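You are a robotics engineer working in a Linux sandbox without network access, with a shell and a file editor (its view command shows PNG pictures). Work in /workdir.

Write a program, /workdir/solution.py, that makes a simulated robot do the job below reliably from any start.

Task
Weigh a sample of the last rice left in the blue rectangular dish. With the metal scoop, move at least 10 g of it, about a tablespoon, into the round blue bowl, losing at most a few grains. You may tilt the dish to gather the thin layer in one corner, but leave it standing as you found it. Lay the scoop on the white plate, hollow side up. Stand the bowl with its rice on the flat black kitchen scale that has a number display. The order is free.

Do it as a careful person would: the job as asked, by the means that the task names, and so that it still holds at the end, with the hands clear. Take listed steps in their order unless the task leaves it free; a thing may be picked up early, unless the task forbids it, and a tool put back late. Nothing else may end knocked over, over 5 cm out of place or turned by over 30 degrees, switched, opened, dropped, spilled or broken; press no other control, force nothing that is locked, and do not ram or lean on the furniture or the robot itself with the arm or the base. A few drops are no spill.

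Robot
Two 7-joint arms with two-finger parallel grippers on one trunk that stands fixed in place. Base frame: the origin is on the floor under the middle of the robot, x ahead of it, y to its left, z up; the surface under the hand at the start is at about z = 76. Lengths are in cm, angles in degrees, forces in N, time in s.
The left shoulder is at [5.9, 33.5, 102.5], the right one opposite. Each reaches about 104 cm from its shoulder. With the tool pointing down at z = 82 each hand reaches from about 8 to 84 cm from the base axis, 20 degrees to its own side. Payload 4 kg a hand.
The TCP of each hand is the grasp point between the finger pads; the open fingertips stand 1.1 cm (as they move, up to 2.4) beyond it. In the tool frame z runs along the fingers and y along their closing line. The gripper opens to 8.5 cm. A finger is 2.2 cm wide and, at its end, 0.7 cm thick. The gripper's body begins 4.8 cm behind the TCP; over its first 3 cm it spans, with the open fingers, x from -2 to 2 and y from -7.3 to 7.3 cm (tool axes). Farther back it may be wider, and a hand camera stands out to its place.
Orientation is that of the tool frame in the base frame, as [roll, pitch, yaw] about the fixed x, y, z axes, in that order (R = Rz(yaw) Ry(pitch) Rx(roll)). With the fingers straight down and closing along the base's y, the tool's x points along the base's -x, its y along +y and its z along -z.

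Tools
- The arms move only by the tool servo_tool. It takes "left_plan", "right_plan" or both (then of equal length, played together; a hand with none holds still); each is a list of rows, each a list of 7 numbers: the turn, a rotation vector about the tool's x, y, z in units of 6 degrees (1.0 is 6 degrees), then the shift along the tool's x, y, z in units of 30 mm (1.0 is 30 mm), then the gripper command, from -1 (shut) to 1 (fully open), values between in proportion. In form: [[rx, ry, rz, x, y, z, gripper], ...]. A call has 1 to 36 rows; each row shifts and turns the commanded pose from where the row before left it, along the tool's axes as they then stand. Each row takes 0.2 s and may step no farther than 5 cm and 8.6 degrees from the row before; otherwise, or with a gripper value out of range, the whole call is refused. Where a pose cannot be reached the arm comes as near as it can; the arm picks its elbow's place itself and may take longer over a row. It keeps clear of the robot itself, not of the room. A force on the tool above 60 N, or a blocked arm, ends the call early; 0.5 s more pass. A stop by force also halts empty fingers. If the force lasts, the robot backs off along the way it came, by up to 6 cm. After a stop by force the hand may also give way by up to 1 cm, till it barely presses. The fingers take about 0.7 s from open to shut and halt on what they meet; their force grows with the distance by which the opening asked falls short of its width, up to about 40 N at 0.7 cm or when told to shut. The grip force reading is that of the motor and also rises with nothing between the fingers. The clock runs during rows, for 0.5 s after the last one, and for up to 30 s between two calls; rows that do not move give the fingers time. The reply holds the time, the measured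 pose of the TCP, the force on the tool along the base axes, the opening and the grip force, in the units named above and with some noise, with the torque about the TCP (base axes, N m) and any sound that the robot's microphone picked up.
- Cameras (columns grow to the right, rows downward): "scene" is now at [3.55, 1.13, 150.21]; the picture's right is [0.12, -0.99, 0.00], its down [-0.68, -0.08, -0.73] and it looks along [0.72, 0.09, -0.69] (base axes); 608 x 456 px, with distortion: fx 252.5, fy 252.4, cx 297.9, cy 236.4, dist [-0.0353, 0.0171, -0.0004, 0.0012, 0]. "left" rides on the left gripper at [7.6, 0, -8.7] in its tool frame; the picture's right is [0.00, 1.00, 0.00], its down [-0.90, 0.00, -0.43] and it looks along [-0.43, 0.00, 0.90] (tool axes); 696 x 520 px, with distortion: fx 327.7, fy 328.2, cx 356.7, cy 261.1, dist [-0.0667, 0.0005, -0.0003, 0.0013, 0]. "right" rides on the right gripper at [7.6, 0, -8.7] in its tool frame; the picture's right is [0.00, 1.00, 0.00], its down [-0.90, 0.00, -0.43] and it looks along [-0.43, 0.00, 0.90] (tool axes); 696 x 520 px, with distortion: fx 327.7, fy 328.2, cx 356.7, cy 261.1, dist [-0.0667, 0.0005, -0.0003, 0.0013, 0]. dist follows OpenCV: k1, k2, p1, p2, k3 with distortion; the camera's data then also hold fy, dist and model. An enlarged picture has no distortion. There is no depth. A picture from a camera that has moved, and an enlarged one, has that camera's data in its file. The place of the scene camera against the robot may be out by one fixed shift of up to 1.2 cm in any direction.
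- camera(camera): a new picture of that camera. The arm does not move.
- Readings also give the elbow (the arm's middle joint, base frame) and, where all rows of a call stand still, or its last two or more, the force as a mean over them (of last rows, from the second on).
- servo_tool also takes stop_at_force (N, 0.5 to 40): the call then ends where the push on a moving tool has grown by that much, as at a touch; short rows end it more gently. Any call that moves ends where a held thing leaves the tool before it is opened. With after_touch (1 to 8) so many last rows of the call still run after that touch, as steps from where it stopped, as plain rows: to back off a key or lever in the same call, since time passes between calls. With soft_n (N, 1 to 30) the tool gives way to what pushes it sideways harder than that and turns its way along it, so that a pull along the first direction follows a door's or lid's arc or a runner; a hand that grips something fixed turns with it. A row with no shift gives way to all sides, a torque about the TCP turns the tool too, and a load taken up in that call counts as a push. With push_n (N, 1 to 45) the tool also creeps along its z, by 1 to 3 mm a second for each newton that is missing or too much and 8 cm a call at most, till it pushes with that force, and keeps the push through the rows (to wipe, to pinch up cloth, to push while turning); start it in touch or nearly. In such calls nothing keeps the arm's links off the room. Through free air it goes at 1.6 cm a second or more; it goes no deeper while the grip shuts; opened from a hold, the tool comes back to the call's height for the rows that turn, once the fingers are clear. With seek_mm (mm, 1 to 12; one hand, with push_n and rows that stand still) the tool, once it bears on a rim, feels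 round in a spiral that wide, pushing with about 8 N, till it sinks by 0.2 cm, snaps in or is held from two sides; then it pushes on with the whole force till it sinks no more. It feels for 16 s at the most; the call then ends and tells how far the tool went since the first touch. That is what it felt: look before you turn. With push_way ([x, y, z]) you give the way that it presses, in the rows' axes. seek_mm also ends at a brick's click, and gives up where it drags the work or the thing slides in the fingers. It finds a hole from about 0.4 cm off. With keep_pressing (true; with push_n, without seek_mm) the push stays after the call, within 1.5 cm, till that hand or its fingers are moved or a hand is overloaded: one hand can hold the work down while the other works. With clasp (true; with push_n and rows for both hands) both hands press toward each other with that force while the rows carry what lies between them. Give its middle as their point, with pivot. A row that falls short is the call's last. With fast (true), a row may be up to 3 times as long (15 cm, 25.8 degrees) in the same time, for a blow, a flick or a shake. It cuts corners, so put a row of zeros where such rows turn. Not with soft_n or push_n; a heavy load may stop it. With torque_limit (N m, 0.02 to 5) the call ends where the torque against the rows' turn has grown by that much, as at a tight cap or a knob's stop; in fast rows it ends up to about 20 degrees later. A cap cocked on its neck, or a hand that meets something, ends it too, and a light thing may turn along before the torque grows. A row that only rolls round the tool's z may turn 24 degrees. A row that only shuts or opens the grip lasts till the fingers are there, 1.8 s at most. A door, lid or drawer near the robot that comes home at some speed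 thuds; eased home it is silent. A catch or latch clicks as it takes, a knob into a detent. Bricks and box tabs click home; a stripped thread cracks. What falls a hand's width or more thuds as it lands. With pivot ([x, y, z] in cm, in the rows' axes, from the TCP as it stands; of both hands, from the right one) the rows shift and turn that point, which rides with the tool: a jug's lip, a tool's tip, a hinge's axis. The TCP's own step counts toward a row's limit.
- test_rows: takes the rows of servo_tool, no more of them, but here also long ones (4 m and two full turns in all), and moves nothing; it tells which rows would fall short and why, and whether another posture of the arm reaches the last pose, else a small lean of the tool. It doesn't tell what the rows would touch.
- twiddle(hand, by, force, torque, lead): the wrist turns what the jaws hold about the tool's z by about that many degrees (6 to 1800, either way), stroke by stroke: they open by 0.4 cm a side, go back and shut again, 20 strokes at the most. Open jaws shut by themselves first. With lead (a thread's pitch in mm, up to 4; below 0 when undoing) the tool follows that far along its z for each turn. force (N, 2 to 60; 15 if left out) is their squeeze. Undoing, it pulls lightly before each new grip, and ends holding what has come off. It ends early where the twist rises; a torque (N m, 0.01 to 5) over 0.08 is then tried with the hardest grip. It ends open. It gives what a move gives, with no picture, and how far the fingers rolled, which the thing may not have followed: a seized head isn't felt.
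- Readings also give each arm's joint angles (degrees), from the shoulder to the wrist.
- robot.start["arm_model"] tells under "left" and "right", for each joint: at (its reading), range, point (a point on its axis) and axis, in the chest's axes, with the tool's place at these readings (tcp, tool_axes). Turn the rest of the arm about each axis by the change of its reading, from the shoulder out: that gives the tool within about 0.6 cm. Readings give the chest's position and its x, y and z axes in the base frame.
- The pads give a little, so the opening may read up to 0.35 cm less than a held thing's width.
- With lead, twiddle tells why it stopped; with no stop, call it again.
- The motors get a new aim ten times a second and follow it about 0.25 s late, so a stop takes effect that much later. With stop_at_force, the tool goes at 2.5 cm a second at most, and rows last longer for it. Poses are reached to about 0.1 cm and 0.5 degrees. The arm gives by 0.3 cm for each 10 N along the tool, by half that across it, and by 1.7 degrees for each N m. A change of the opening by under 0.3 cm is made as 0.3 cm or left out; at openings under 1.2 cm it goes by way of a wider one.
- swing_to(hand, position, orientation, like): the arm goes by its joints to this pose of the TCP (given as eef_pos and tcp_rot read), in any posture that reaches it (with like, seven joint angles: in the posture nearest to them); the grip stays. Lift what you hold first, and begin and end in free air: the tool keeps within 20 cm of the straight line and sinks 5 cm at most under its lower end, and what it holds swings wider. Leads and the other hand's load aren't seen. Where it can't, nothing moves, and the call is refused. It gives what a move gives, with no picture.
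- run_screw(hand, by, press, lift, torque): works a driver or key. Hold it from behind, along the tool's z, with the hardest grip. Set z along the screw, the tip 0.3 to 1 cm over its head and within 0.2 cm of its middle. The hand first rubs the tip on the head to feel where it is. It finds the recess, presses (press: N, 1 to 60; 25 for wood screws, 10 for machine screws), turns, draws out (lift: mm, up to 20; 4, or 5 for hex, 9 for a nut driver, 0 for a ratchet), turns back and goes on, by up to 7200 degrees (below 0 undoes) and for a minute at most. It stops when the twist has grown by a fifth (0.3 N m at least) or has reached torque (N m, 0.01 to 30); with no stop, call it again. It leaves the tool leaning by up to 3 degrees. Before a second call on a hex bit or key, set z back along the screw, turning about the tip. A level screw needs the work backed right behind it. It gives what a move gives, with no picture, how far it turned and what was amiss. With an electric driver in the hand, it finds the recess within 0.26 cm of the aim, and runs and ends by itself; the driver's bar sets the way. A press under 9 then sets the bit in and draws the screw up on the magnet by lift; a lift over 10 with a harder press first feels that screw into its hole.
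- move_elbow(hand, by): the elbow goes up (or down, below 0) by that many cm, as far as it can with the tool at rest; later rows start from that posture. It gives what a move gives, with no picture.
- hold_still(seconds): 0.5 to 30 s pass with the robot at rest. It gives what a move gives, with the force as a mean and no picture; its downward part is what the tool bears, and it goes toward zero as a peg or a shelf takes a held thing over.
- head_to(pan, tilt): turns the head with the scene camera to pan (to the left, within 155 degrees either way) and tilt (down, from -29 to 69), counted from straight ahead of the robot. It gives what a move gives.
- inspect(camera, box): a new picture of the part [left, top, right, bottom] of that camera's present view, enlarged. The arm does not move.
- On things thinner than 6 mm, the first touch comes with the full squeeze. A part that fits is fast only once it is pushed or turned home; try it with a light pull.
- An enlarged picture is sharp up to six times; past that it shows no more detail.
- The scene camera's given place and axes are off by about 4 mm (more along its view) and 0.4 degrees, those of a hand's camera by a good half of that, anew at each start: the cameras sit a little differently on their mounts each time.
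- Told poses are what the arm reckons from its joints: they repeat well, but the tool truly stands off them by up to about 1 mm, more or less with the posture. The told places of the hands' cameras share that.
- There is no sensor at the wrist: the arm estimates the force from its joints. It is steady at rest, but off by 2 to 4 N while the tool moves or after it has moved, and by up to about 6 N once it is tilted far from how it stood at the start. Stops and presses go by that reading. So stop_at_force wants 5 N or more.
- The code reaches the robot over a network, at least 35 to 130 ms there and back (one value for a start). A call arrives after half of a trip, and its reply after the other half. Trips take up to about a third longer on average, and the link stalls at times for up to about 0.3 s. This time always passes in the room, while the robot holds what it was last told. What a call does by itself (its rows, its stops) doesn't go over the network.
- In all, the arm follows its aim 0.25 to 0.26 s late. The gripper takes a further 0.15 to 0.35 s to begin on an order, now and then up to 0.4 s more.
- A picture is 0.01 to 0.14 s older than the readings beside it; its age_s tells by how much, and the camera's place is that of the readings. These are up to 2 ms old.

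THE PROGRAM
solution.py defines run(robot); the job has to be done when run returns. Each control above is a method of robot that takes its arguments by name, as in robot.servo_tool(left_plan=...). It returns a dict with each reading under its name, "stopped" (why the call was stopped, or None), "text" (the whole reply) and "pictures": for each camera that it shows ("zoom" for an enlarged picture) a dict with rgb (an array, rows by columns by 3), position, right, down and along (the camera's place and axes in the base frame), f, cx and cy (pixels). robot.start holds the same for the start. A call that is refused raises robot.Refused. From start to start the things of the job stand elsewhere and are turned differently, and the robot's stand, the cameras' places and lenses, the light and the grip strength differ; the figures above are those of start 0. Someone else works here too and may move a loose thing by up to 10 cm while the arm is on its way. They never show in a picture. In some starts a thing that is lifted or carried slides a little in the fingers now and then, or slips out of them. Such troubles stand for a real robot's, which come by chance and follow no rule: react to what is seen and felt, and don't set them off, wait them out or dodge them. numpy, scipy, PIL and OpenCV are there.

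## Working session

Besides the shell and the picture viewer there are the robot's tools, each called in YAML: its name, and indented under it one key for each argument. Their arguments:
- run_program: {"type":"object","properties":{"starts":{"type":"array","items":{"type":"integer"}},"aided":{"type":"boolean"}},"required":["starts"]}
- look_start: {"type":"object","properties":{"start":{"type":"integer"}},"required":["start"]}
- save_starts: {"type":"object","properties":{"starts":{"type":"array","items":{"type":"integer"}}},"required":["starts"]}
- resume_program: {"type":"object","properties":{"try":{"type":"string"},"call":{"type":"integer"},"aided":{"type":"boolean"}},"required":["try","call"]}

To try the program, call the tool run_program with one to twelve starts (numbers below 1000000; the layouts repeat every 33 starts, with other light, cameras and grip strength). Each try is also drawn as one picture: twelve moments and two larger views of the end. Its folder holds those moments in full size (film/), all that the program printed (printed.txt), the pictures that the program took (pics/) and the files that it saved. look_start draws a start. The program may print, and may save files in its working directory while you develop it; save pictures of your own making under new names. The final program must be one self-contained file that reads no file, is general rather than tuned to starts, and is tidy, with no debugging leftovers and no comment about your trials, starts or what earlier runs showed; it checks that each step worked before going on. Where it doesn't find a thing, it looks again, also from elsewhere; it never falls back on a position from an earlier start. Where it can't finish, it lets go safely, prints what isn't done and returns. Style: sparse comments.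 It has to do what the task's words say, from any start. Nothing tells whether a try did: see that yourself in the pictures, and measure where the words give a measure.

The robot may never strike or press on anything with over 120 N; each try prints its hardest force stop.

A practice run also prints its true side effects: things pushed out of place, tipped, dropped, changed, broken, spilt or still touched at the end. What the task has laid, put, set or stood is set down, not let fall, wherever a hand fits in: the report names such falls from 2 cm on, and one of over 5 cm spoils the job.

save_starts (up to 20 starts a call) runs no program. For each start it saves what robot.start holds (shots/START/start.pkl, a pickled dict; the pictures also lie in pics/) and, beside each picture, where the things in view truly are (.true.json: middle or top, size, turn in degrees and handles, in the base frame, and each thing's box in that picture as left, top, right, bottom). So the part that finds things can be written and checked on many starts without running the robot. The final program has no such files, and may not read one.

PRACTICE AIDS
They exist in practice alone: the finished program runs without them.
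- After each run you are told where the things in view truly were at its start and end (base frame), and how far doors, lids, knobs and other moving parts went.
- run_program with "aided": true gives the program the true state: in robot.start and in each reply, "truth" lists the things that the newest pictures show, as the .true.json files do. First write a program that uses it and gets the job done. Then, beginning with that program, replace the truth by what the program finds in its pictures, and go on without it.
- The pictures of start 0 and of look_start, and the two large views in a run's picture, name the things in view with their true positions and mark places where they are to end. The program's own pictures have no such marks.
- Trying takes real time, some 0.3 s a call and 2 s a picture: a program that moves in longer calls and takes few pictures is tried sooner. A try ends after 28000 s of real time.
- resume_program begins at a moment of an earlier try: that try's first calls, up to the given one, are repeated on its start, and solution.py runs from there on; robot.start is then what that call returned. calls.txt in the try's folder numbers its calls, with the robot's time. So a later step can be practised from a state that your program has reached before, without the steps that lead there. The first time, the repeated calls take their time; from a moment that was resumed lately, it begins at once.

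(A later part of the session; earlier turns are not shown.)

```bash
cd /workdir && cat p_job.py
```

```text
# ---------------------------------------------------------------- the job

AJAR = 0.15
CLEAR = 12.5
PLATE_FLOOR = 0.8
PAN = np.array([1.8, 0.0, 1.8])
SCOOP_SHAPE = np.vstack([box_corners((0, 4.5, 9, 13.4), (-3.8, 3.8), [0]), box_corners(np.linspace(-8.7, 13.4, 9), [0], [2])])
HAND_SHAPE = np.vstack([box_corners((-1.1, 1.1), (-3.3, 3.3), (2.1, 0)), box_corners((-1.9, 1.9), (-4.6, 4.6), [-3]),
                        box_corners((-2, 2), (-6.6, 6.6), (-5.5, -8)), box_corners((-4, 4), (-3, 3), (-12, -16))])
FINGERTIPS = box_corners((-1.1, 1.1), (-1.8, 1.8), [2.3])

# One stroke: the lip's place along the dish, its height over the table, and the scoop's pitch.
STROKE = [(-3, 3, 42), (-2.5, 0.5, 42), (0, 0.5, 34), (3, 0.5, 27), (6, 0.5, 20), (8.4, 0.5, 16), (8.2, 1.2, 14),
          (8.2, 3, 10), (8.2, 5, 8)]
LANES = (-0.5, -2.8, -1.5)

# Square cm of visible rice: worth a trip to the bowl, carried in all, and in the bowl for well over 10 g.
SOME_RICE, ENOUGH_CARRIED, ENOUGH_IN_BOWL = 4.0, 14.0, 35.0


def lip_at(frame, x, y, z, pitch):
    return frame @ shift(x, y, z) @ turn("y", pitch) @ shift(*-LIP)


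def rolled(frame, z, angle, slope=50):
    """The scoop with its lip at height z, rolled about a sloping axis through the lip."""
    return frame @ shift(0, 0, z) @ turn("y", slope) @ turn("x", -angle) @ turn("y", -27.6) @ shift(*-LIP)


def gap_to_box(frame, half, points):
    return norm(np.maximum(np.abs(apply(inv(frame), points)[..., :2]) - half, 0), axis=-1).min()


def outline_block(thing, pose):
    rim = np.vstack([curve for curve, _ in thing.curves(None)])
    return apply(pose, np.vstack([rim, rim * [0.6, 0.6, 0]]))


def lies_flat(scoop):
    return scoop[2, 3] < TABLE + 0.7 and abs(scoop[2, 0]) < 0.09


class Job:
    def __init__(self, robot):
        self.robot = robot
        self.arms = Arms(robot)
        self.places = {}
        self.hints = []             # weak fits during a search; they count where several views agree
        self.unmoved = None         # the thing that a search has just found in its old place
        self.grip = None            # the scoop's pose in the left hand
        self.first_grip = None
        self.camera_error = np.eye(4)
        self.hold = None            # the bowl's pose in the right hand
        self.strokes = 0
        self.load = 0.0
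        self.carried = 0.0

    # ---- finding things

    def spot(self, view, thing, anywhere=False):
        """Update the thing's place from a view; False if it does not show there."""
        known = self.places.get(thing.name)
        free = view.free.copy()
        for other in {BOWL.name: (DISH,), SCALE.name: (DISH, BOWL)}.get(thing.name, ()):
            if other.name in self.places:
                view.hide(outline_block(other, self.places[other.name]), 2 * (thing is not BOWL))
        if thing is PLATE:
            view.hide_glare()
        if known is not None and not anywhere:
            box = known[:2, 3] - 12, known[:2, 3] + 12
        else:
            right = self.places[DISH.name][1, 3] + 18 if thing is PLATE else view.eye[1] - 48
            box = (44, right), (88, right + 96)
        fit, enough = find(view, thing, *box), thing.enough
        if known is not None:
            same = fit_on_table(view, thing, *known[:2, 3], yaw_of(known))
            if same.score > fit.score - 0.05 and same.seen > 0.3 and apart(same.pose, known)[0] < 1.2:
                fit, enough = same, enough * min(1, 0.45 + same.seen)
            if thing.name in ASKEW and (known[2, 3] > TABLE + 0.5 or anywhere and fit.score < enough):
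                askew = best_of(find(view, way, known[:2, 3] - 14, known[:2, 3] + 14) for way in ASKEW[thing.name])
                if askew.score > max(fit.score + 0.05, thing.enough + 0.03):
                    fit = askew
        view.free = free
        if anywhere:
            enough *= 0.8 if sum(apart(fit.pose, hint)[0] < 1 for hint in self.hints) > 1 else 1
            self.hints.append(fit.pose)
        if fit.score >= enough:
            self.places[thing.name] = fit.pose
        return fit.score >= enough

    def search(self, hand, thing):
        """Look for the thing from above, from several places."""
        known = self.places.get(thing.name)
        x, y = (62, SHOULDER[hand][1]) if known is None else known[:2, 3]
        self.hints = []
        for dx, dy in ((0, 0), (0, 16), (0, -16), (9, 0), (-7, 0)):
            view = self.view_from_above(hand, x + dx, y + dy)
            if self.spot(view, thing, anywhere=True):
                return view
        raise Setback(f"the {thing.name} was not found")

    def in_sight(self, hand, view, thing):
        """Follow the thing in a close view; False if the hand had to go and search for it."""
        before, trusted = self.places[thing.name], self.unmoved is thing
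        self.unmoved = None
        if self.spot(view, thing) or trusted:
            return True
        self.search(hand, thing)
        if apart(before, self.places[thing.name])[0] < 2:
            self.unmoved = thing
        return False

    def view_from_above(self, hand, x, y):
        if hand == "right" and self.hold is not None:
            self.carry_bowl(shift(-5, 0, 12) @ self.bowl_aloft(x, y), cm=2.5)
            return self.look_past_bowl()
        if hand == "right" and self.grip is not None:
            self.wait_over_dish()
        self.rise(hand, TABLE + 16)
        beside_scoop = hand == "left" and self.grip is not None
        pose = self.arms.overlook(hand, x - 20 * beside_scoop, y, 100 if hand == "left" else -70)
        self.arms.move(hand, pose, by_joints=True)
        return self.look_past_scoop() if beside_scoop else self.arms.look(hand)

    def rise(self, hand, height=TABLE + 24):
        tool = self.arms.pose(hand)
        if tool[2, 3] < height - 1:
            self.arms.move(hand, shift(0, 0, height - tool[2, 3]) @ tool)

    def lookout(self):
        """From here the right hand sees into the bowl and leaves room for the scoop."""
        bowl = self.places[BOWL.name][:3, 3]
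        return self.arms.aim("right", bowl + [-10, -19, 45], bowl, -70)

    def survey(self):
        arms = self.arms
        arms.unwind("left", arms.overlook("left", 62, 32, 10))
        arms.unwind("right", arms.overlook("right", 62, -22, 0))
        views = {hand: arms.look(hand) for hand in SHOULDER}
        for hand, thing in (("left", DISH), ("right", SCALE), ("right", BOWL), ("left", SCOOP), ("left", PLATE)):
            if not self.spot(views[hand], thing) and not (thing is DISH and self.spot(views["right"], thing)):
                self.search(hand, thing)
        self.spot(views["right"], BAR)

    # ---- taking the scoop

    def gap(self, points):
        """How far the points stay from the dish and the plate, sideways, where they are not above them."""
        gaps = [20.0]
        low = points[points[:, 2] < TABLE + 6.8]
        if len(low):
            gaps += [gap_to_box(self.places[DISH.name], half, low) for half in ((10.6, 9), (13, 5))]
        low = points[points[:, 2] < TABLE + 2.6]
        if len(low):
            gaps.append(norm(low[:, :2] - self.places[PLATE.name][:2, 3], axis=1).min() - 10)
        return min(gaps)

    def working_grasp(self, scoop):
        """The hand's pose on the handle, slanting from behind, or None where the arm cannot get there."""
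        for lean in range(52, 43, -1):
            tool = hand_pose((scoop @ PINCH)[:3, 3], yaw_of(scoop) + 180, lean) @ shift(0, 0, -0.8)
            if wrist_reach("left", tool) > 25.3:
                usable = lies_flat(scoop) and -100 < yaw_of(scoop) < 70 and wrist_reach("left", tool) < 66
                return tool if usable and self.gap(apply(tool, HAND_SHAPE)) > 0.3 else None
        return None

    def close_on_scoop(self, grasp_for):
        """Come down on the handle and shut; False if the scoop turned out to lie elsewhere."""
        arms = self.arms
        before = self.places[SCOOP.name]
        tool = grasp_for(before)
        arms.fingers["left"] = AJAR
        arms.play({"left": arms.route("left", [shift(0.5, 0, 14) @ tool, shift(0, 0, 5) @ tool], by_joints=True),
                   "right": arms.route("right", [self.lookout()], by_joints=True)})
        if not self.in_sight("left", arms.look("left"), SCOOP):
            return False
        scoop = self.places[SCOOP.name]
        if norm(apply(scoop, PINCH[:3, 3]) - apply(before, PINCH[:3, 3])) > 2 or apart(level(scoop), level(before))[1] > 12:
            self.rise("left", tool[2, 3] + 14)
            return False
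        better = grasp_for(scoop)
        tool = level(scoop) @ inv(level(before)) @ tool if better is None else better
        if arms.move("left", shift(0, 0, 2.8) @ tool, tool, cm=2, stop_at_force=10):
            arms.move("left", shift(0, 0, 0.3) @ arms.pose("left"))
        if not 1.1 < arms.set_fingers("left", SHUT) < 2.7:
            raise Setback("the fingers missed the scoop's handle")
        self.grip = self.first_grip = inv(arms.pose("left")) @ scoop
        self.load = 0.0
        return True

    def take_scoop(self):
        for _ in range(6):
            if self.working_grasp(self.places[SCOOP.name]) is None:
                self.turn_scoop_round()
            elif self.close_on_scoop(self.working_grasp):
                self.learn_camera_error()
                self.arms.move("left", shift(0.3, 0, 13) @ self.arms.pose("left"), cm=3)
                return
        raise Setback("the scoop could not be taken")

    def learn_camera_error(self):
        """The scoop still lies on the table, so any height or pitch seen in it is the camera's error."""
        self.camera_error = np.eye(4)
        self.look_past_scoop(margin=0)
        tool = self.arms.pose("left")
        seen = tool @ self.grip
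        levelling = motion([*seen[:2, 3], TABLE + SCOOP.rest[2, 3], *swing(seen[:3, 0], seen[:3, 0] * [1, 1, 0])])
        true = levelling @ shift(*-seen[:3, 3]) @ seen
        cm, degrees = apart(seen, true)
        if cm < 0.6 and degrees < 3:
            self.camera_error = inv(tool) @ true @ inv(seen) @ tool
        self.grip = self.first_grip = self.camera_error @ self.grip

    def free_places(self):
        """Places between the dish and the plate where the scoop could lie ready for the working grasp, best first."""
        dish = self.places[DISH.name]
        middle = apply(self.places[SCOOP.name], (2.3, 0, 0))
        rated = []
        for yaw in range(-60, 21, 20):
            options = []
            for x in dish[0, 3] + np.arange(-3, 6, 2):
                for y in dish[1, 3] + np.arange(17, 45, 1.5):
                    place = standing(x, y, yaw) @ shift(-2.3, 0, 0) @ SCOOP.rest
                    gap = self.gap(apply(place, SCOOP_SHAPE))
                    in_row = apply(place, SCOOP_SHAPE)[:, 0].max() < dish[0, 3] + 13
                    tool = self.working_grasp(place) if gap > 1 and in_row else None
                    if tool is not None:
                        gap = min(gap, self.gap(apply(tool, HAND_SHAPE)), 4)
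                        options.append((0.1 * np.hypot(x - middle[0], y - middle[1]) + 0.01 * abs(yaw + 20) - 2 * gap
                                        + max(0, 31 - wrist_reach("left", tool)), place))
            rated += sorted(options, key=lambda option: option[0])[:1]
        return [place for _, place in sorted(rated, key=lambda option: option[0])]

    def turn_scoop_round(self):
        """Take the scoop from straight above and lay it down again with its handle toward the arm."""
        def from_above(scoop):
            return hand_pose(apply(scoop, (-1.9, 0, 2.05)) + 0.7 * UP, yaw_of(scoop) + side)

        now = self.places[SCOOP.name]
        for place in self.free_places():
            for side in (180, 0):
                if self.arms.can_reach("left", from_above(now), from_above(place)):
                    if self.close_on_scoop(from_above):
                        self.first_grip = inv(from_above(place)) @ place
                        self.arms.move("left", shift(0, 0, 9) @ self.arms.pose("left"), cm=2.5)
                        self.lay_scoop_at(place)
                    return
        raise Setback("there is no room to turn the scoop round")

    # ---- putting the scoop down

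    def laying_pose(self, place):
        """The hand's pose that lays the scoop there; much sag or twist is left to the table to take out."""
        pinch = (self.grip @ PINCH)[:3, 3]
        usual = place @ inv(self.first_grip)
        slip = Rotation.from_matrix((self.first_grip @ inv(self.grip))[:3, :3]).as_rotvec(degrees=True)
        tool = usual @ motion([0, 0, 0, *slip * min(1, 10 / (norm(slip) + 1e-9))])
        tool[:3, 3] += (place @ PINCH)[:3, 3] - apply(tool, pinch)
        return shift(0, 0, max(0.05, place[2, 3] + 0.2 - apply(tool, FINGERTIPS)[:, 2].min())) @ tool

    def lay_scoop_at(self, place):
        """Any turning is done toward the table's front, away from the appliances."""
        def drawn_back(tool):
            return shift(min(0, self.places[DISH.name][0, 3] - 2 - apply(tool, middle)[0]), 0, 0) @ tool

        middle = apply(self.grip, (2.3, 0, 1.5))
        above = shift(0, 0, 9) @ self.laying_pose(place)
        self.arms.move("left", drawn_back(self.arms.pose("left")))
        self.arms.move("left", drawn_back(above), above, degrees=7, about=middle, by_joints=True)
        self.put_scoop_down(place)

    def put_scoop_down(self, place):
        arms = self.arms
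        self.feel_scoop()
        tool = self.laying_pose(place)
        arms.move("left", shift(0, 0, 2) @ tool, cm=2)
        arms.move("left", tool, cm=0.5, stop_at_force=12)
        arms.set_fingers("left", AJAR)
        self.grip = None
        self.places[SCOOP.name] = place
        arms.move("left", shift(0, 0, 4) @ tool, shift(0, 0, 12) @ tool, cm=3)

    def place_on_plate(self):
        x, y = self.places[PLATE.name][:2, 3]
        options = [standing(x, y, yaw) @ shift(-4.8, 0, PLATE_FLOOR) @ SCOOP.rest for yaw in range(-70, 11, 10)]
        return min(options, key=lambda place: abs(wrist_reach("left", place @ inv(self.first_grip)) - 40))

    def lay_scoop(self):
        if self.grip is None:
            self.take_scoop()
        if self.load:
            self.hover(DISH, lambda: lip_at(self.dish_frame(), 2, -1, CLEAR, 8), cm=2, degrees=4)
            self.tip_out(self.dish_frame() @ shift(2, -1, 0))
        self.hover(PLATE, lambda: shift(0, 0, 10) @ self.laying_pose(self.place_on_plate()) @ self.grip, by_joints=True)
        self.put_scoop_down(self.place_on_plate())
        view = self.search("left", SCOOP)
        scoop = self.places[SCOOP.name]
        view.hide(apply(scoop, SCOOP_SHAPE + [0, 0, 1.5]), 4)
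        self.spot(view, PLATE)
        if norm((apply(scoop, (4.8, 0, 0)) - self.places[PLATE.name][:3, 3])[:2]) > 3.5:
            raise Setback("the scoop is not on the plate")

    # ---- scooping and pouring

    def carry(self, *poses, **options):
        self.arms.move("left", *(pose @ inv(self.grip) for pose in poses), about=apply(self.grip, LIP), **options)

    def feel_scoop(self):
        if self.arms.opening("left") < 0.9:
            raise Setback("the scoop slipped out of the fingers")

    def look_past_scoop(self, margin=0.13):
        """Measure how the scoop sits in the fingers, and give the view with the scoop blanked out."""
        self.feel_scoop()
        view = self.arms.look("left")
        fit = fit_held_scoop(view, view.tool @ inv(self.camera_error) @ self.grip, margin)
        if fit.score < 0.6:
            raise Setback("the scoop is not seen in the fingers")
        self.grip = self.camera_error @ inv(view.tool) @ fit.pose
        view.load = grain_area(view, fit.pose @ shift(11.4, 0, 0.6), 3, 3.5, lambda x, y: (x < 1) & (np.abs(y) < 2.2))
        view.hide(apply(fit.pose, np.vstack([SCOOP_RIM, box_corners((0, 14), (-2.6, 2.6), (0, 2))])), 6)
        view.hide(apply(fit.pose, box_corners((-8.7, 0), (-1.2, 1.2), [2.3])), 6)
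        return view

    def wait_over_dish(self):
        self.carry(lip_at(self.dish_frame(), -4, -1, CLEAR, 20), cm=3, by_joints=not self.load)

    def watch_bowl(self):
        view = self.arms.enlarge("right", self.places[BOWL.name][:3, 3] + 4 * UP, 16)
        view.hide(apply(self.arms.pose("left") @ self.grip, np.vstack([SCOOP_RIM, SCOOP_SHAPE])), 12)
        return view

    def hover(self, thing, pose_for, **options):
        """Bring the scoop over the thing until a look finds both as they were expected."""
        arms = self.arms
        for _ in range(6):
            if apart(arms.pose("right"), self.lookout())[0] > 2:
                arms.move("right", self.lookout(), by_joints=True)
            self.carry(pose_for(), **options)
            hand, view = "left", self.look_past_scoop()
            scoop = arms.pose("left") @ self.grip
            if thing is BOWL:
                hand, view = "right", self.watch_bowl()
            if self.in_sight(hand, view, thing) and norm((apply(scoop, LIP) - apply(pose_for(), LIP))[:2]) < 2.5:
                return
        raise Setback(f"the scoop could not be brought over the {thing.name}")

    def dish_frame(self):
        """On the table under the dish's middle, with x along the dish toward the robot's right."""
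        dish = self.places[DISH.name]
        return standing(*dish[:2, 3], -90 + wrap(2 * (yaw_of(dish) + 90)) / 2)

    def too_near_press(self, point):
        """How far to draw back a lip at that point so that the scoop's side clears the sandwich press's handle."""
        if BAR.name not in self.places:
            return np.clip(point[0] - self.places[DISH.name][0, 3] - 0.5, 0, 3)
        x, y, _ = apply(inv(self.places[BAR.name]), point)
        return np.clip(x + 6.3, 0, 3) * (abs(y) < 20)

    def dig(self):
        """One stroke along the dish's floor, which gathers the rice against the far end."""
        lane = LANES[self.strokes % len(LANES)]
        self.hover(DISH, lambda: lip_at(self.dish_frame(), 0, lane, CLEAR, 24), by_joints=True)
        cm, degrees = apart(self.grip @ PINCH, self.first_grip @ PINCH)
        if cm > 1.8 or degrees > 22:
            for place in self.free_places()[:1]:
                self.lay_scoop_at(place)
                return
        self.strokes += 1
        dish = self.dish_frame()
        lane = min(lane, -self.too_near_press(dish[:3, 3]))
        path = [lip_at(dish, x, lane, z, pitch) for x, z, pitch in STROKE]
        self.carry(path[0], cm=2.5)
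        self.carry(*path[1:], cm=0.8, degrees=3)
        self.carry(lip_at(dish, 7.5, lane, CLEAR, 8), cm=1.5)
        load = self.look_past_scoop().load
        self.load = load if load >= SOME_RICE else 0.0

    def pouring_frame(self):
        """On the table under the bowl, clear of the press, with x pointing away from the dish as reach allows."""
        spot = self.places[BOWL.name][:3, 3] + [0, -1.2, 0]
        spot[0] -= self.too_near_press(spot)
        x, y, _ = spot - self.places[DISH.name][:3, 3] - [-2, 15, 0]
        first = np.clip(np.degrees(np.arctan2(y, x)), -100, -60)
        for yaw in np.arange(first, -45, 4):
            frame = standing(*spot[:2], yaw)
            if wrist_reach("left", rolled(frame, 0, 175) @ inv(self.grip)) < 62:
                break
        return frame

    def tip_out(self, frame):
        """The rice clings until the scoop is past upright, which the arm reaches by rolling it round its lip."""
        self.carry(*(rolled(frame, 6.5 - angle / 90, angle) for angle in range(0, 176, 25)), cm=3)
        self.carry(rolled(frame, 6.5, 175, 40), rolled(frame, 9.5, 175, 18), cm=2, degrees=4)
        remains = self.look_past_scoop().load
        self.carry(rolled(frame, CLEAR, 175))
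        if remains > self.load / 2:
            raise Setback("the rice did not leave the scoop")
        self.load = 0.0

    def pour(self):
        load = self.load
        self.hover(BOWL, lambda: lip_at(self.pouring_frame(), 0, 0, CLEAR, 8), cm=2, degrees=4)
        self.tip_out(self.pouring_frame())
        self.carried += load

    def rice_in_bowl(self):
        """Square cm of rice in the bowl, seen by the right hand while the scoop waits over the dish."""
        self.wait_over_dish()
        view = self.watch_bowl()
        if not self.spot(view, BOWL):
            self.search("right", BOWL)
            view = self.watch_bowl()
        return grain_area(view, self.places[BOWL.name] @ shift(0, 0, 1.8), 7, 7, lambda x, y: np.hypot(x, y) < 5.2)

    def move_rice(self):
        for _ in range(16):
            if self.grip is None:
                self.take_scoop()
            if not self.load and self.strokes < 8:
                self.dig()
            if self.load:
                self.pour()
                if self.carried > ENOUGH_CARRIED and self.rice_in_bowl() > ENOUGH_IN_BOWL:
                    return
        raise Setback("too little rice reached the bowl")

    # ---- the bowl

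    def way_out(self):
        """The shortest slide that takes the bowl from under the sandwich press's handle."""
        centre = self.places[BOWL.name][:3, 3]
        if centre[2] > TABLE + 0.5:
            return np.zeros(3)
        if BAR.name not in self.places:
            return np.array([min(0, self.places[DISH.name][0, 3] - 3 - centre[0]), 0, 0])

        def cost(step):
            at = centre + step
            bar = gap_to_box(self.places[BAR.name] @ shift(2.6, 0, 0), (4, 11.5), at) - 7.5
            dish = min(gap_to_box(self.places[DISH.name], half, at) for half in ((10.6, 9), (13, 4.5))) - 7.5
            scale = gap_to_box(self.places[SCALE.name], (11, 8.5), at) - 5.6
            return norm(step) + 10 * (max(0, 1.2 - bar) + max(0, 0.5 - dish) + max(0, 0.5 - scale))

        return min((np.array([x, y, 0]) for x in np.arange(-10, 0.1, 0.5) for y in np.arange(-6, 0.1, 0.5)), key=cost)

    def take_bowl(self):
        arms = self.arms
        grasp = RIM @ turn("y", -17) @ hand_pose((0, 0, 0), -90)
        arms.fingers["right"] = AJAR
        view = self.search("right", BOWL)
        self.spot(view, SCALE)
        self.spot(view, BAR)
        for _ in range(6):
            before = self.places[BOWL.name]
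            arms.move("right", before @ grasp @ shift(0, 0, -14), before @ grasp @ shift(0, 0, -6), by_joints=True)
            if self.in_sight("right", arms.look("right"), BOWL) and apart(before, self.places[BOWL.name])[0] < 1.5:
                break
        else:
            raise Setback("the bowl could not be taken")
        bowl = self.places[BOWL.name]
        arms.move("right", bowl @ grasp @ shift(0, 0, -4), bowl @ grasp, cm=2)
        if not 0.4 < arms.set_fingers("right", SHUT) < 2.4:
            raise Setback("the fingers missed the bowl's rim")
        self.hold = inv(arms.pose("right")) @ bowl
        out = shift(*self.way_out())
        del self.places[BOWL.name]
        self.carry_bowl(shift(0, 0, 0.25) @ out @ bowl, self.bowl_aloft(*(out @ bowl)[:2, 3]), cm=1.2)

    def bowl_aloft(self, x, y):
        """The bowl sags in the fingers, so it is carried with its far side turned up a little."""
        return shift(x, y, TABLE + 4.5) @ RIM @ turn("y", -6) @ inv(RIM)

    def carry_bowl(self, *poses, **options):
        self.arms.move("right", *(pose @ inv(self.hold) for pose in poses), **options)

    def look_past_bowl(self):
        view = self.arms.look("right")
        fit = fit_held_bowl(view, view.tool @ self.hold)
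        if self.arms.opening("right") < 0.4 or fit.score < 0.55:
            raise Setback("the bowl is not seen in the fingers")
        self.hold = inv(view.tool) @ fit.pose
        view.hide(apply(fit.pose, np.vstack([ring(7.5, 6.8), ring(7, 4), ring(4, 0)])), 6)
        return view

    def bring_bowl_over_scale(self):
        for _ in range(6):
            pan = apply(self.places[SCALE.name], PAN)
            x, y = (self.arms.pose("right") @ self.hold)[:2, 3]
            self.carry_bowl(self.bowl_aloft(min(x, pan[0]), pan[1] + np.clip(y - pan[1], -4, 4)),
                            self.bowl_aloft(*pan[:2]), cm=2.5)
            if self.in_sight("right", self.look_past_bowl(), SCALE):
                if norm(apply(self.places[SCALE.name], PAN) - pan) < 1.5:
                    return
        raise Setback("the scale was not found under the bowl")

    def put_bowl_down(self, point):
        arms = self.arms
        self.carry_bowl(shift(*point + 1.2 * UP), cm=1.5)
        self.carry_bowl(shift(*point - 0.3 * UP), cm=0.5, stop_at_force=9)
        arms.set_fingers("right", AJAR)
        self.hold = None
        self.places[BOWL.name] = shift(*point)
        arms.move("right", arms.pose("right") @ shift(0, 0, -12))

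    def weigh(self):
        if self.hold is None:
            self.take_bowl()
        self.bring_bowl_over_scale()
        self.put_bowl_down(apply(self.places[SCALE.name], PAN))
        self.spot(self.search("right", BOWL), SCALE)
        bowl = self.places[BOWL.name]
        if norm(bowl[:3, 3] - apply(self.places[SCALE.name], PAN)) > 3 or bowl[2, 2] < 0.99:
            raise Setback("the bowl does not stand on the scale")

    # ---- setbacks

    def regroup(self):
        """See what the hands still hold and lift them clear."""
        arms = self.arms
        if self.grip is not None and arms.set_fingers("left", SHUT) < 0.9:
            scoop = arms.pose("left") @ self.grip
            self.places[SCOOP.name] = standing(*scoop[:2, 3], yaw_of(scoop)) @ shift(0, 0, 1)
            self.grip, self.load = None, 0.0
            arms.fingers["left"] = AJAR
            self.search("left", SCOOP)
        if self.hold is not None and arms.set_fingers("right", SHUT) < 0.4:
            self.places[BOWL.name] = standing(*(arms.pose("right") @ self.hold)[:2, 3]) @ shift(0, 0, 1)
            self.hold = None
            arms.fingers["right"] = AJAR
            self.search("right", BOWL)
        for hand, held in (("left", self.grip), ("right", self.hold)):
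            if held is None and arms.fingers[hand] == SHUT:
                arms.set_fingers(hand, AJAR)
            if held is None or hand == "left":
                self.rise(hand)

    def let_go(self):
        """Put down whatever is still held."""
        if self.grip is not None:
            self.lay_scoop_at((self.free_places() + [self.place_on_plate()])[0])
        if self.hold is not None:
            pan = apply(self.places[SCALE.name], PAN)
            self.carry_bowl(self.bowl_aloft(*pan[:2]), cm=2.5)
            self.put_bowl_down(pan)

    def attempt(self, step, tries=4):
        for _ in range(tries):
            try:
                step()
                return True
            except Setback as setback:
                print(f"Setback: {setback}.")
            try:
                self.regroup()
            except Setback as setback:
                print(f"Setback: {setback}.")
        return False


def run(robot):
    job = Job(robot)
    if not job.attempt(job.survey, 2):
        print("Not done: any of the job, as not all of its things were found.")
        return
    if not job.attempt(job.move_rice, 5):
        print("Not done: moving 10 g of rice into the bowl.")
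    if not job.attempt(job.lay_scoop):
        print("Not done: laying the scoop on the plate.")
    if not job.attempt(job.weigh):
        print("Not done: standing the bowl on the scale.")
    job.attempt(job.let_go, 2)
```

run_program:
  starts: [2,32,9]
  aided: true

```text
start 2: the program ran to its end; ended at 136 s after 73 calls; force stops 0; side effects: none; picture: runs/018_start2/film.png
truly, at the start (base frame, cm): flour scoop middle [63.1, 33.6, 78.1], turned -69.0 degrees; oven dish middle [59.0, 7.0, 79.0], turned 90.0 degrees; cereal bowl middle [55.1, -21.6, 79.4], turned 167.0 degrees; side plate middle [63.2, 58.3, 77.0], turned 86.0 degrees; kitchen scale pan top [66.6, -41.0, 77.8], turned -90.0 degrees; sandwich press switch middle [70.7, -18.0, 78.8], turned to -7.0 degrees (shut -7.0, open 7.0); slow cooker heat dial middle [76.1, 41.0, 81.2], turned to 210.0 degrees (shut 210.0, open 0.0); sandwich press plate middle [82.1, -7.0, 85.3], turned to -0.0 degrees (shut 0.0, open 100.0)
truly, at the end (base frame, cm): flour scoop middle [60.7, 59.4, 78.9], turned 171.0 degrees; oven dish middle [59.0, 7.0, 79.0], turned 90.0 degrees; cereal bowl middle [67.1, -41.2, 81.2], turned 169.0 degrees; side plate middle [63.3, 58.2, 77.0], turned 87.0 degrees; kitchen scale pan top [66.6, -41.0, 77.8], turned -90.0 degrees; kitchen scale tare button middle [56.2, -46.5, 77.9], slid to -0.0 (shut 0.0, open 0.2); kitchen scale middle [64.8, -41.0, 76.9], turned -90.0 degrees; rice tub middle [84.8, -41.0, 82.0], turned -90.0 degrees; induction plate heat dial middle [66.7, 81.0, 79.7], turned to 210.0 degrees (shut 210.0, open 0.0); sandwich press switch middle [70.7, -18.0, 78.8], turned to -7.0 degrees (shut -7.0, open 7.0); slow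 cooker heat dial middle [76.1, 41.0, 81.2], turned to 210.0 degrees (shut 210.0, open 0.0)
truly, parts that move: sandwich press switch turns from -7 (shut) to 7 (open) degrees: -7 at the start, -7 to -7 on the way, -7 at the end; slow cooker heat dial turns from 210 (shut) to 0 (open) degrees: 210 at the start, 210 to 210 on the way, 210 at the end; sandwich press plate turns from 0 (shut) to 100 (open) degrees: -0 at the start, -0 to -0 on the way, -0 at the end; kitchen scale tare button slides from 0 (shut) to 2 (open) mm: -0 at the start, -0 to -0 on the way, -0 at the end; induction plate heat dial turns from 210 (shut) to 0 (open) degrees: 210 at the start, 210 to 210 on the way, 210 at the end
]), 167.0, 0)
    spot bowl True [ 54.84 -21.3 ]
    find scale 0.87 seen 0.69 [ 64.51 -40.47] 0 ('err', array([-0.29,  0.53]), -90.0, 0)
    spot scale True [ 64.53 -40.63]
    find sandwich press handle 0.67 seen 0.77 [65.94 -6.65] -1 
    spot sandwich press handle False 
#60 t=120.3  right rows=7 [45.98, -21.22, 87.41] F [-2.1, -1.3, 0.2] op 4.91 0.0 [27, 19, 8, 123, 7, 21, 63] 
#61 take_bowl {'camera': 'right'}
    find bowl 0.92 seen 0.85 [ 54.86 -21.19] 0 ('err', array([-0.24,  0.41]), 167.0, 0)
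    spot bowl True [ 54.86 -21.21]
#62 t=122.0  right rows=4 [47.71, -21.23, 81.73] F [-1.7, -1.3, 0.3] op 4.91 0.1 [25, 28, 7, 124, 7, 11, 63] 
#63 t=123.4 take_bowl/set_fingers right rows=1 [47.77, -21.19, 81.78] F [-0.2, -2.4, 0.9] op 0.99 22.8 [26, 28, 9, 124, 7, 10, 62] 
#64 t=125.1  right rows=5 [47.7, -21.19, 86.21] F [-0.2, -1.3, -4.4] op 0.99 22.7 [33, 21, 15, 127, 10, 9, 59] 
#65 t=128.2  right rows=12 [59.24, -40.57, 86.34] F [-1.1, -1.8, -4.7] op 0.99 22.9 [-20, 31, -13, 109, 11, 17, 89] 
#66 look_past_bowl {'camera': 'right'}
    heldbowl 0.86 [ 66.51 -40.35  84.24] [-4.92  0.3 ] {'name': 'cereal bowl', 'centre': [66.9, -40.7, 84.2], 'size': [15.0, 14.8, 6.8], 'yaw': 169.0, 'tilt': 5, 'foot_top_z': [80.1, 88.4]}
    find scale 0.84 seen 0.60 [ 64.78 -40.75] -0 ('err', array([-0.02,  0.25]), -90.0, 0)
    spot scale True [ 64.77 -40.76]
#67 t=129.7  right rows=1 [59.43, -41.01, 85.15] F [-1.1, -0.8, -3.6] op 0.99 22.8 [-20, 34, -14, 104, 11, 24, 90] 
#68 t=131.1  right rows=4 [59.61, -41.08, 83.99] F [-2.5, -0.8, 3.0] op 0.99 22.3 [-19, 35, -13, 104, 12, 22, 89] 
#69 t=132.9 put_bowl_down/set_fingers right rows=1 [59.58, -41.11, 83.99] F [-1.4, -1.7, -0.2] op 4.89 0.1 [-20, 35, -13, 104, 11, 21, 89] 
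#70 t=134.2  right rows=3 [55.66, -41.12, 95.13] F [0.1, -1.4, -0.1] op 4.89 0.0 [-26, 21, -20, 103, 7, 37, 93] 
#71 t=135.8  right rows=4 [57.71, -45.08, 111.42] F [-1.0, -0.8, 1.1] op 4.89 0.0 [-36, 24, -28, 68, 1, 78, 124] 
#72 view_from_above {'camera': 'right'}
    find bowl 0.62 seen 1.00 [ 67.32 -40.51] 0 ('err', array([0.22, 0.69]), 169.0, 0)
    find bowl 0.99 seen 1.00 [ 66.86 -40.87] 0 ('err', array([-0.24,  0.33]), 169.0, 0)
    find bowl 0.99 seen 1.00 [ 66.63 -40.79] 0 ('err', array([-0.47,  0.41]), 169.0, 0)
    spot bowl True [ 66.86 -40.87]
    find scale 0.88 seen 0.74 [ 64.49 -40.7 ] -0 ('err', array([-0.31,  0.3 ]), -90.0, 0)
    spot scale True [ 64.59 -40.73]
END
#73 <module>/run {'camera': 'scene', 'box': [330, 130, 608, 338]}

start 32: the program ran to its end; ended at 129 s after 73 calls; force stops 0; side effects: none; picture: runs/018_start32/film.png
truly, at the start (base frame, cm): flour scoop middle [59.1, 22.1, 78.1], turned 11.0 degrees; oven dish middle [59.0, 2.0, 79.0], turned 90.0 degrees; cereal bowl middle [62.0, -19.7, 79.4], turned 0.0 degrees; side plate middle [59.1, 52.7, 77.0], turned -125.0 degrees; kitchen scale pan top [66.6, -46.0, 77.8], turned -90.0 degrees; slow cooker heat dial middle [76.1, 36.0, 81.2], turned to 210.0 degrees (shut 210.0, open 0.0); sandwich press plate middle [82.1, -12.0, 85.3], turned to -0.0 degrees (shut 0.0, open 100.0); kitchen scale middle [64.8, -46.0, 76.9], turned -90.0 degrees; kitchen scale tare button middle [56.2, -51.5, 77.9], slid to -0.0 (shut 0.0, open 0.2); sandwich press middle [84.4, -12.0, 79.4], turned -90.0 degrees; slow cooker lid middle [89.1, 36.0, 96.5], turned -90.0 degrees
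truly, at the end (base frame, cm): flour scoop middle [56.8, 54.3, 78.9], turned 160.0 degrees; oven dish middle [59.0, 2.0, 79.0], turned 90.0 degrees; cereal bowl middle [66.9, -46.1, 81.2], turned -1.0 degrees; side plate middle [59.1, 52.7, 77.0], turned -125.0 degrees; kitchen scale pan top [66.6, -46.0, 77.8], turned -90.0 degrees; kitchen scale tare button middle [56.2, -51.5, 77.9], slid to -0.0 (shut 0.0, open 0.2); kitchen scale middle [64.8, -46.0, 76.9], turned -90.0 degrees; induction plate heat dial middle [66.7, 76.0, 79.7], turned to 210.0 degrees (shut 210.0, open 0.0); rice tub middle [84.8, -46.0, 82.0], turned -90.0 degrees; sandwich press switch middle [70.7, -23.0, 78.8], turned to -7.0 degrees (shut -7.0, open 7.0)
truly, parts that move: slow cooker heat dial turns from 210 (shut) to 0 (open) degrees: 210 at the start, 210 to 210 on the way, 210 at the end; sandwich press plate turns from 0 (shut) to 100 (open) degrees: -0 at the start, -0 to -0 on the way, -0 at the end; kitchen scale tare button slides from 0 (shut) to 2 (open) mm: -0 at the start, -0 to -0 on the way, -0 at the end; sandwich press switch turns from -7 (shut) to 7 (open) degrees: -7 at the start, -7 to -7 on the way, -7 at the end; induction plate heat dial turns from 210 (shut) to 0 (open) degrees: 210 at the start, 210 to 210 on the way, 210 at the end
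take_bowl/set_fingers right rows=1 [55.12, -19.81, 81.84] F [0.9, 3.2, 2.5] op 1.2 40.1 [23, 34, 7, 110, 2, 18, 70] 
#64 t=117.6  right rows=10 [49.05, -19.9, 86.32] F [0.3, 1.1, -3.5] op 1.2 39.3 [35, 23, 16, 124, 6, 11, 63] 
#65 t=121.1  right rows=14 [59.78, -45.86, 86.33] F [-0.8, 1.2, -2.7] op 1.2 40.1 [-28, 33, -16, 105, 7, 19, 99] 
#66 look_past_bowl {'camera': 'right'}
    heldbowl 0.84 [ 67.19 -45.94  85.04] [-5.11 -0.13] {'name': 'cereal bowl', 'centre': [67.2, -45.9, 84.7], 'size': [15.0, 14.8, 6.8], 'yaw': -1.0, 'tilt': 5, 'foot_top_z': [80.6, 88.7]}
    find scale 0.87 seen 0.62 [ 64.92 -46.15] 0 ('err', array([ 0.12, -0.15]), -90.0, 0)
    spot scale True [ 64.91 -46.14]
#67 t=122.6  right rows=2 [59.47, -46.05, 84.34] F [0.8, 0.8, -2.8] op 1.2 40.3 [-26, 36, -14, 102, 8, 24, 99] 
#68 t=124.1  right rows=3 [59.57, -46.07, 83.46] F [1.1, 0.9, -0.2] op 1.2 39.8 [-26, 37, -14, 102, 9, 23, 98] stopped in row 3 (right hand): the force on the tool changed by as much as was asked; the commanded pose now lies on the row's line, as far along as the tool got
   TEXT clock: 124.1 | left_eef_pos: [49.38, 58.5, 110.44] | left_tcp_rot: [-172.6, -8.2, -82.0] | left_ft_force: [-0.2, 2.5, -0.5] | left_torque: [-0.38, -0.07, -0.05] | left_opening: 4.89 | left_gripper_force: 0.0 | left_joint angles: [-23.5, 24.6, 23.2, 66.7, -20.4, 89.4, 126.2] | left_elbow: [21.99, 40.59, 140.59] | right_eef_pos: [59.57, -46.07, 83.46] | right_tcp_rot: [161.3, 0.4, 90.3] | right_ft_force: [1.1, 0.9, -0.2] | right_torque: [-0.27, 0.39, 0.14] | right_opening: 1.2 | right_gripper_force: 39.8 | right_joint angles: 
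#69 t=125.4 put_bowl_down/set_fingers right rows=1 [59.5, -46.1, 83.46] F [1.4, -0.8, 2.0] op 4.97 0.1 [-25, 37, -13, 101, 9, 24, 98] 
#70 t=126.8  right rows=3 [55.77, -46.02, 94.9] F [0.4, 0.1, 1.0] op 4.97 0.0 [-32, 23, -20, 100, 5, 39, 102] 
#71 t=128.2  right rows=4 [57.08, -49.23, 111.6] F [0.4, 1.0, 1.0] op 4.91 0.0 [-40, 24, -27, 67, 2, 77, 128] 
#72 view_from_above {'camera': 'right'}
    find bowl 0.52 seen 1.00 [ 68.3  -46.88] 0 ('err', array([ 1.4 , -0.78]), -1.0, 0)
    find bowl 1.00 seen 1.00 [ 67.44 -46.1 ] 0 ('err', array([0.54, 0.  ]), -1.0, 0)
    find bowl 1.00 seen 1.00 [ 67.28 -46.07] 0 ('err', array([0.38, 0.03]), -1.0, 0)
    spot bowl True [ 67.44 -46.1 ]
    find scale 0.92 seen 0.75 [ 65.2  -45.99] 0 ('err', array([0.4 , 0.01]), -90.0, 0)
    spot scale True [ 65.14 -46.06]
END
#73 <module>/run {'camera': 'scene', 'box': [330, 130, 608, 338]}

start 9: the program ran to its end; ended at 156 s after 86 calls; force stops 0; side effects: none; picture: runs/018_start9/film.png
truly, at the start (base frame, cm): flour scoop middle [55.6, 28.5, 78.1], turned -178.0 degrees; oven dish middle [59.0, 7.0, 79.0], turned 90.0 degrees; cereal bowl middle [55.8, -19.8, 79.4], turned -86.0 degrees; side plate middle [62.0, 49.1, 77.0], turned -142.0 degrees; kitchen scale pan top [66.6, -41.0, 77.8], turned -90.0 degrees; sandwich press switch middle [70.7, -18.0, 78.8], turned to -7.0 degrees (shut -7.0, open 7.0); slow cooker heat dial middle [76.1, 41.0, 81.2], turned to 210.0 degrees (shut 210.0, open 0.0); sandwich press plate middle [82.1, -7.0, 85.3], turned to -0.0 degrees (shut 0.0, open 100.0); kitchen scale tare button middle [56.2, -46.5, 77.9], slid to -0.0 (shut 0.0, open 0.2); kitchen scale middle [64.8, -41.0, 76.9], turned -90.0 degrees
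truly, at the end (base frame, cm): flour scoop middle [59.6, 50.7, 78.9], turned 159.0 degrees; oven dish middle [59.0, 7.0, 79.0], turned 90.0 degrees; cereal bowl middle [66.9, -41.2, 81.2], turned -89.0 degrees; side plate middle [62.0, 49.1, 77.0], turned -142.0 degrees; kitchen scale pan top [66.6, -41.0, 77.8], turned -90.0 degrees; kitchen scale tare button middle [56.2, -46.5, 77.9], slid to -0.0 (shut 0.0, open 0.2); kitchen scale middle [64.8, -41.0, 76.9], turned -90.0 degrees; rice tub middle [84.8, -41.0, 82.0], turned -90.0 degrees; slow cooker heat dial middle [76.1, 41.0, 81.2], turned to 210.0 degrees (shut 210.0, open 0.0); slow cooker lid middle [89.1, 41.0, 96.5], turned -90.0 degrees; induction plate heat dial middle [66.7, 81.0, 79.7], turned to 210.0 degrees (shut 210.0, open 0.0); sandwich press switch middle [70.7, -18.0, 78.8], turned to -7.0 degrees (shut -7.0, open 7.0)
truly, parts that move: sandwich press switch turns from -7 (shut) to 7 (open) degrees: -7 at the start, -7 to -7 on the way, -7 at the end; slow cooker heat dial turns from 210 (shut) to 0 (open) degrees: 210 at the start, 210 to 210 on the way, 210 at the end; sandwich press plate turns from 0 (shut) to 100 (open) degrees: -0 at the start, -0 to -0 on the way, -0 at the end; kitchen scale tare button slides from 0 (shut) to 2 (open) mm: -0 at the start, -0 to -0 on the way, -0 at the end; induction plate heat dial turns from 210 (shut) to 0 (open) degrees: 210 at the start, 210 to 210 on the way, 210 at the end
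0.07]), -86.0, 0)
    spot bowl True [ 55.98 -19.88]
    find scale 0.83 seen 0.55 [ 65.06 -40.84] 1 ('err', array([0.26, 0.16]), -90.0, 0)
    spot scale True [ 64.97 -40.85]
    find sandwich press handle 0.71 seen 0.84 [66.3  -7.05] -1 
    spot sandwich press handle True [66.3  -6.99]
#73 t=139.3  right rows=7 [46.95, -19.73, 87.48] F [-1.2, 2.1, 0.2] op 4.93 0.0 [26, 20, 6, 120, 9, 22, 60] 
#74 take_bowl {'camera': 'right'}
    find bowl 0.95 seen 0.85 [ 55.88 -19.94] 0 ('err', array([ 0.08, -0.14]), -86.0, 0)
    spot bowl True [ 55.88 -19.94]
#75 t=141.1  right rows=5 [48.8, -20.08, 81.62] F [-0.4, 1.5, 0.6] op 4.93 0.0 [26, 30, 7, 121, 10, 12, 59] 
#76 t=142.7 take_bowl/set_fingers right rows=1 [48.85, -19.95, 81.8] F [-0.4, 3.0, 1.0] op 1.09 35.5 [26, 29, 7, 122, 10, 11, 59] 
#77 t=144.4  right rows=5 [48.77, -19.98, 86.2] F [-0.3, 2.4, -3.8] op 1.09 35.8 [33, 23, 13, 124, 13, 12, 56] 
#78 t=147.5  right rows=12 [59.82, -40.91, 86.39] F [-0.3, 0.8, -3.1] op 1.04 36.0 [-22, 32, -16, 108, 13, 16, 88] 
#79 look_past_bowl {'camera': 'right'}
    heldbowl 0.82 [ 67.2  -41.07  84.82] [-5.16 -1.24] {'name': 'cereal bowl', 'centre': [67.2, -40.9, 84.8], 'size': [15.0, 14.8, 6.8], 'yaw': -88.0, 'tilt': 5, 'foot_top_z': [80.7, 88.9]}
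    find scale 0.87 seen 0.62 [ 64.98 -41.28] -0 ('err', array([ 0.18, -0.28]), -90.0, 0)
    spot scale True [ 64.97 -41.27]
#80 t=149.1  right rows=2 [59.54, -41.04, 84.72] F [-1.3, 1.2, -3.4] op 1.09 36.1 [-18, 34, -13, 104, 14, 22, 87] 
#81 t=150.5  right rows=4 [59.55, -41.13, 83.46] F [-1.8, 1.4, 3.4] op 1.04 36.2 [-19, 35, -13, 105, 15, 20, 86] 
#82 t=152.3 put_bowl_down/set_fingers right rows=1 [59.54, -41.13, 83.47] F [0.3, 0.7, 0.3] op 4.88 0.0 [-19, 35, -13, 105, 15, 20, 86] 
#83 t=153.5  right rows=3 [55.63, -40.96, 94.52] F [-1.3, 2.4, -0.3] op 4.88 0.1 [-26, 21, -20, 104, 9, 36, 91] 
#84 t=155.0  right rows=4 [57.77, -45.33, 111.38] F [-2.6, 2.7, -0.4] op 4.88 0.1 [-37, 24, -29, 68, 2, 77, 124] 
#85 view_from_above {'camera': 'right'}
    find bowl 0.57 seen 1.00 [ 68.1  -41.15] 0 ('err', array([1.2 , 0.05]), -89.0, 0)
    find bowl 1.00 seen 1.00 [ 67.25 -41.07] -0 ('err', array([0.35, 0.13]), -89.0, 0)
    find bowl 1.00 seen 1.00 [ 67.1  -41.02] -0 ('err', array([0.2 , 0.18]), -89.0, 0)
    spot bowl True [ 67.25 -41.07]
    find scale 0.92 seen 0.77 [ 65.02 -40.96] 1 ('err', array([0.22, 0.04]), -90.0, 0)
    spot scale True [ 64.98 -41.09]
END
#86 <module>/run {'camera': 'scene', 'box': [330, 130, 608, 338]}
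```

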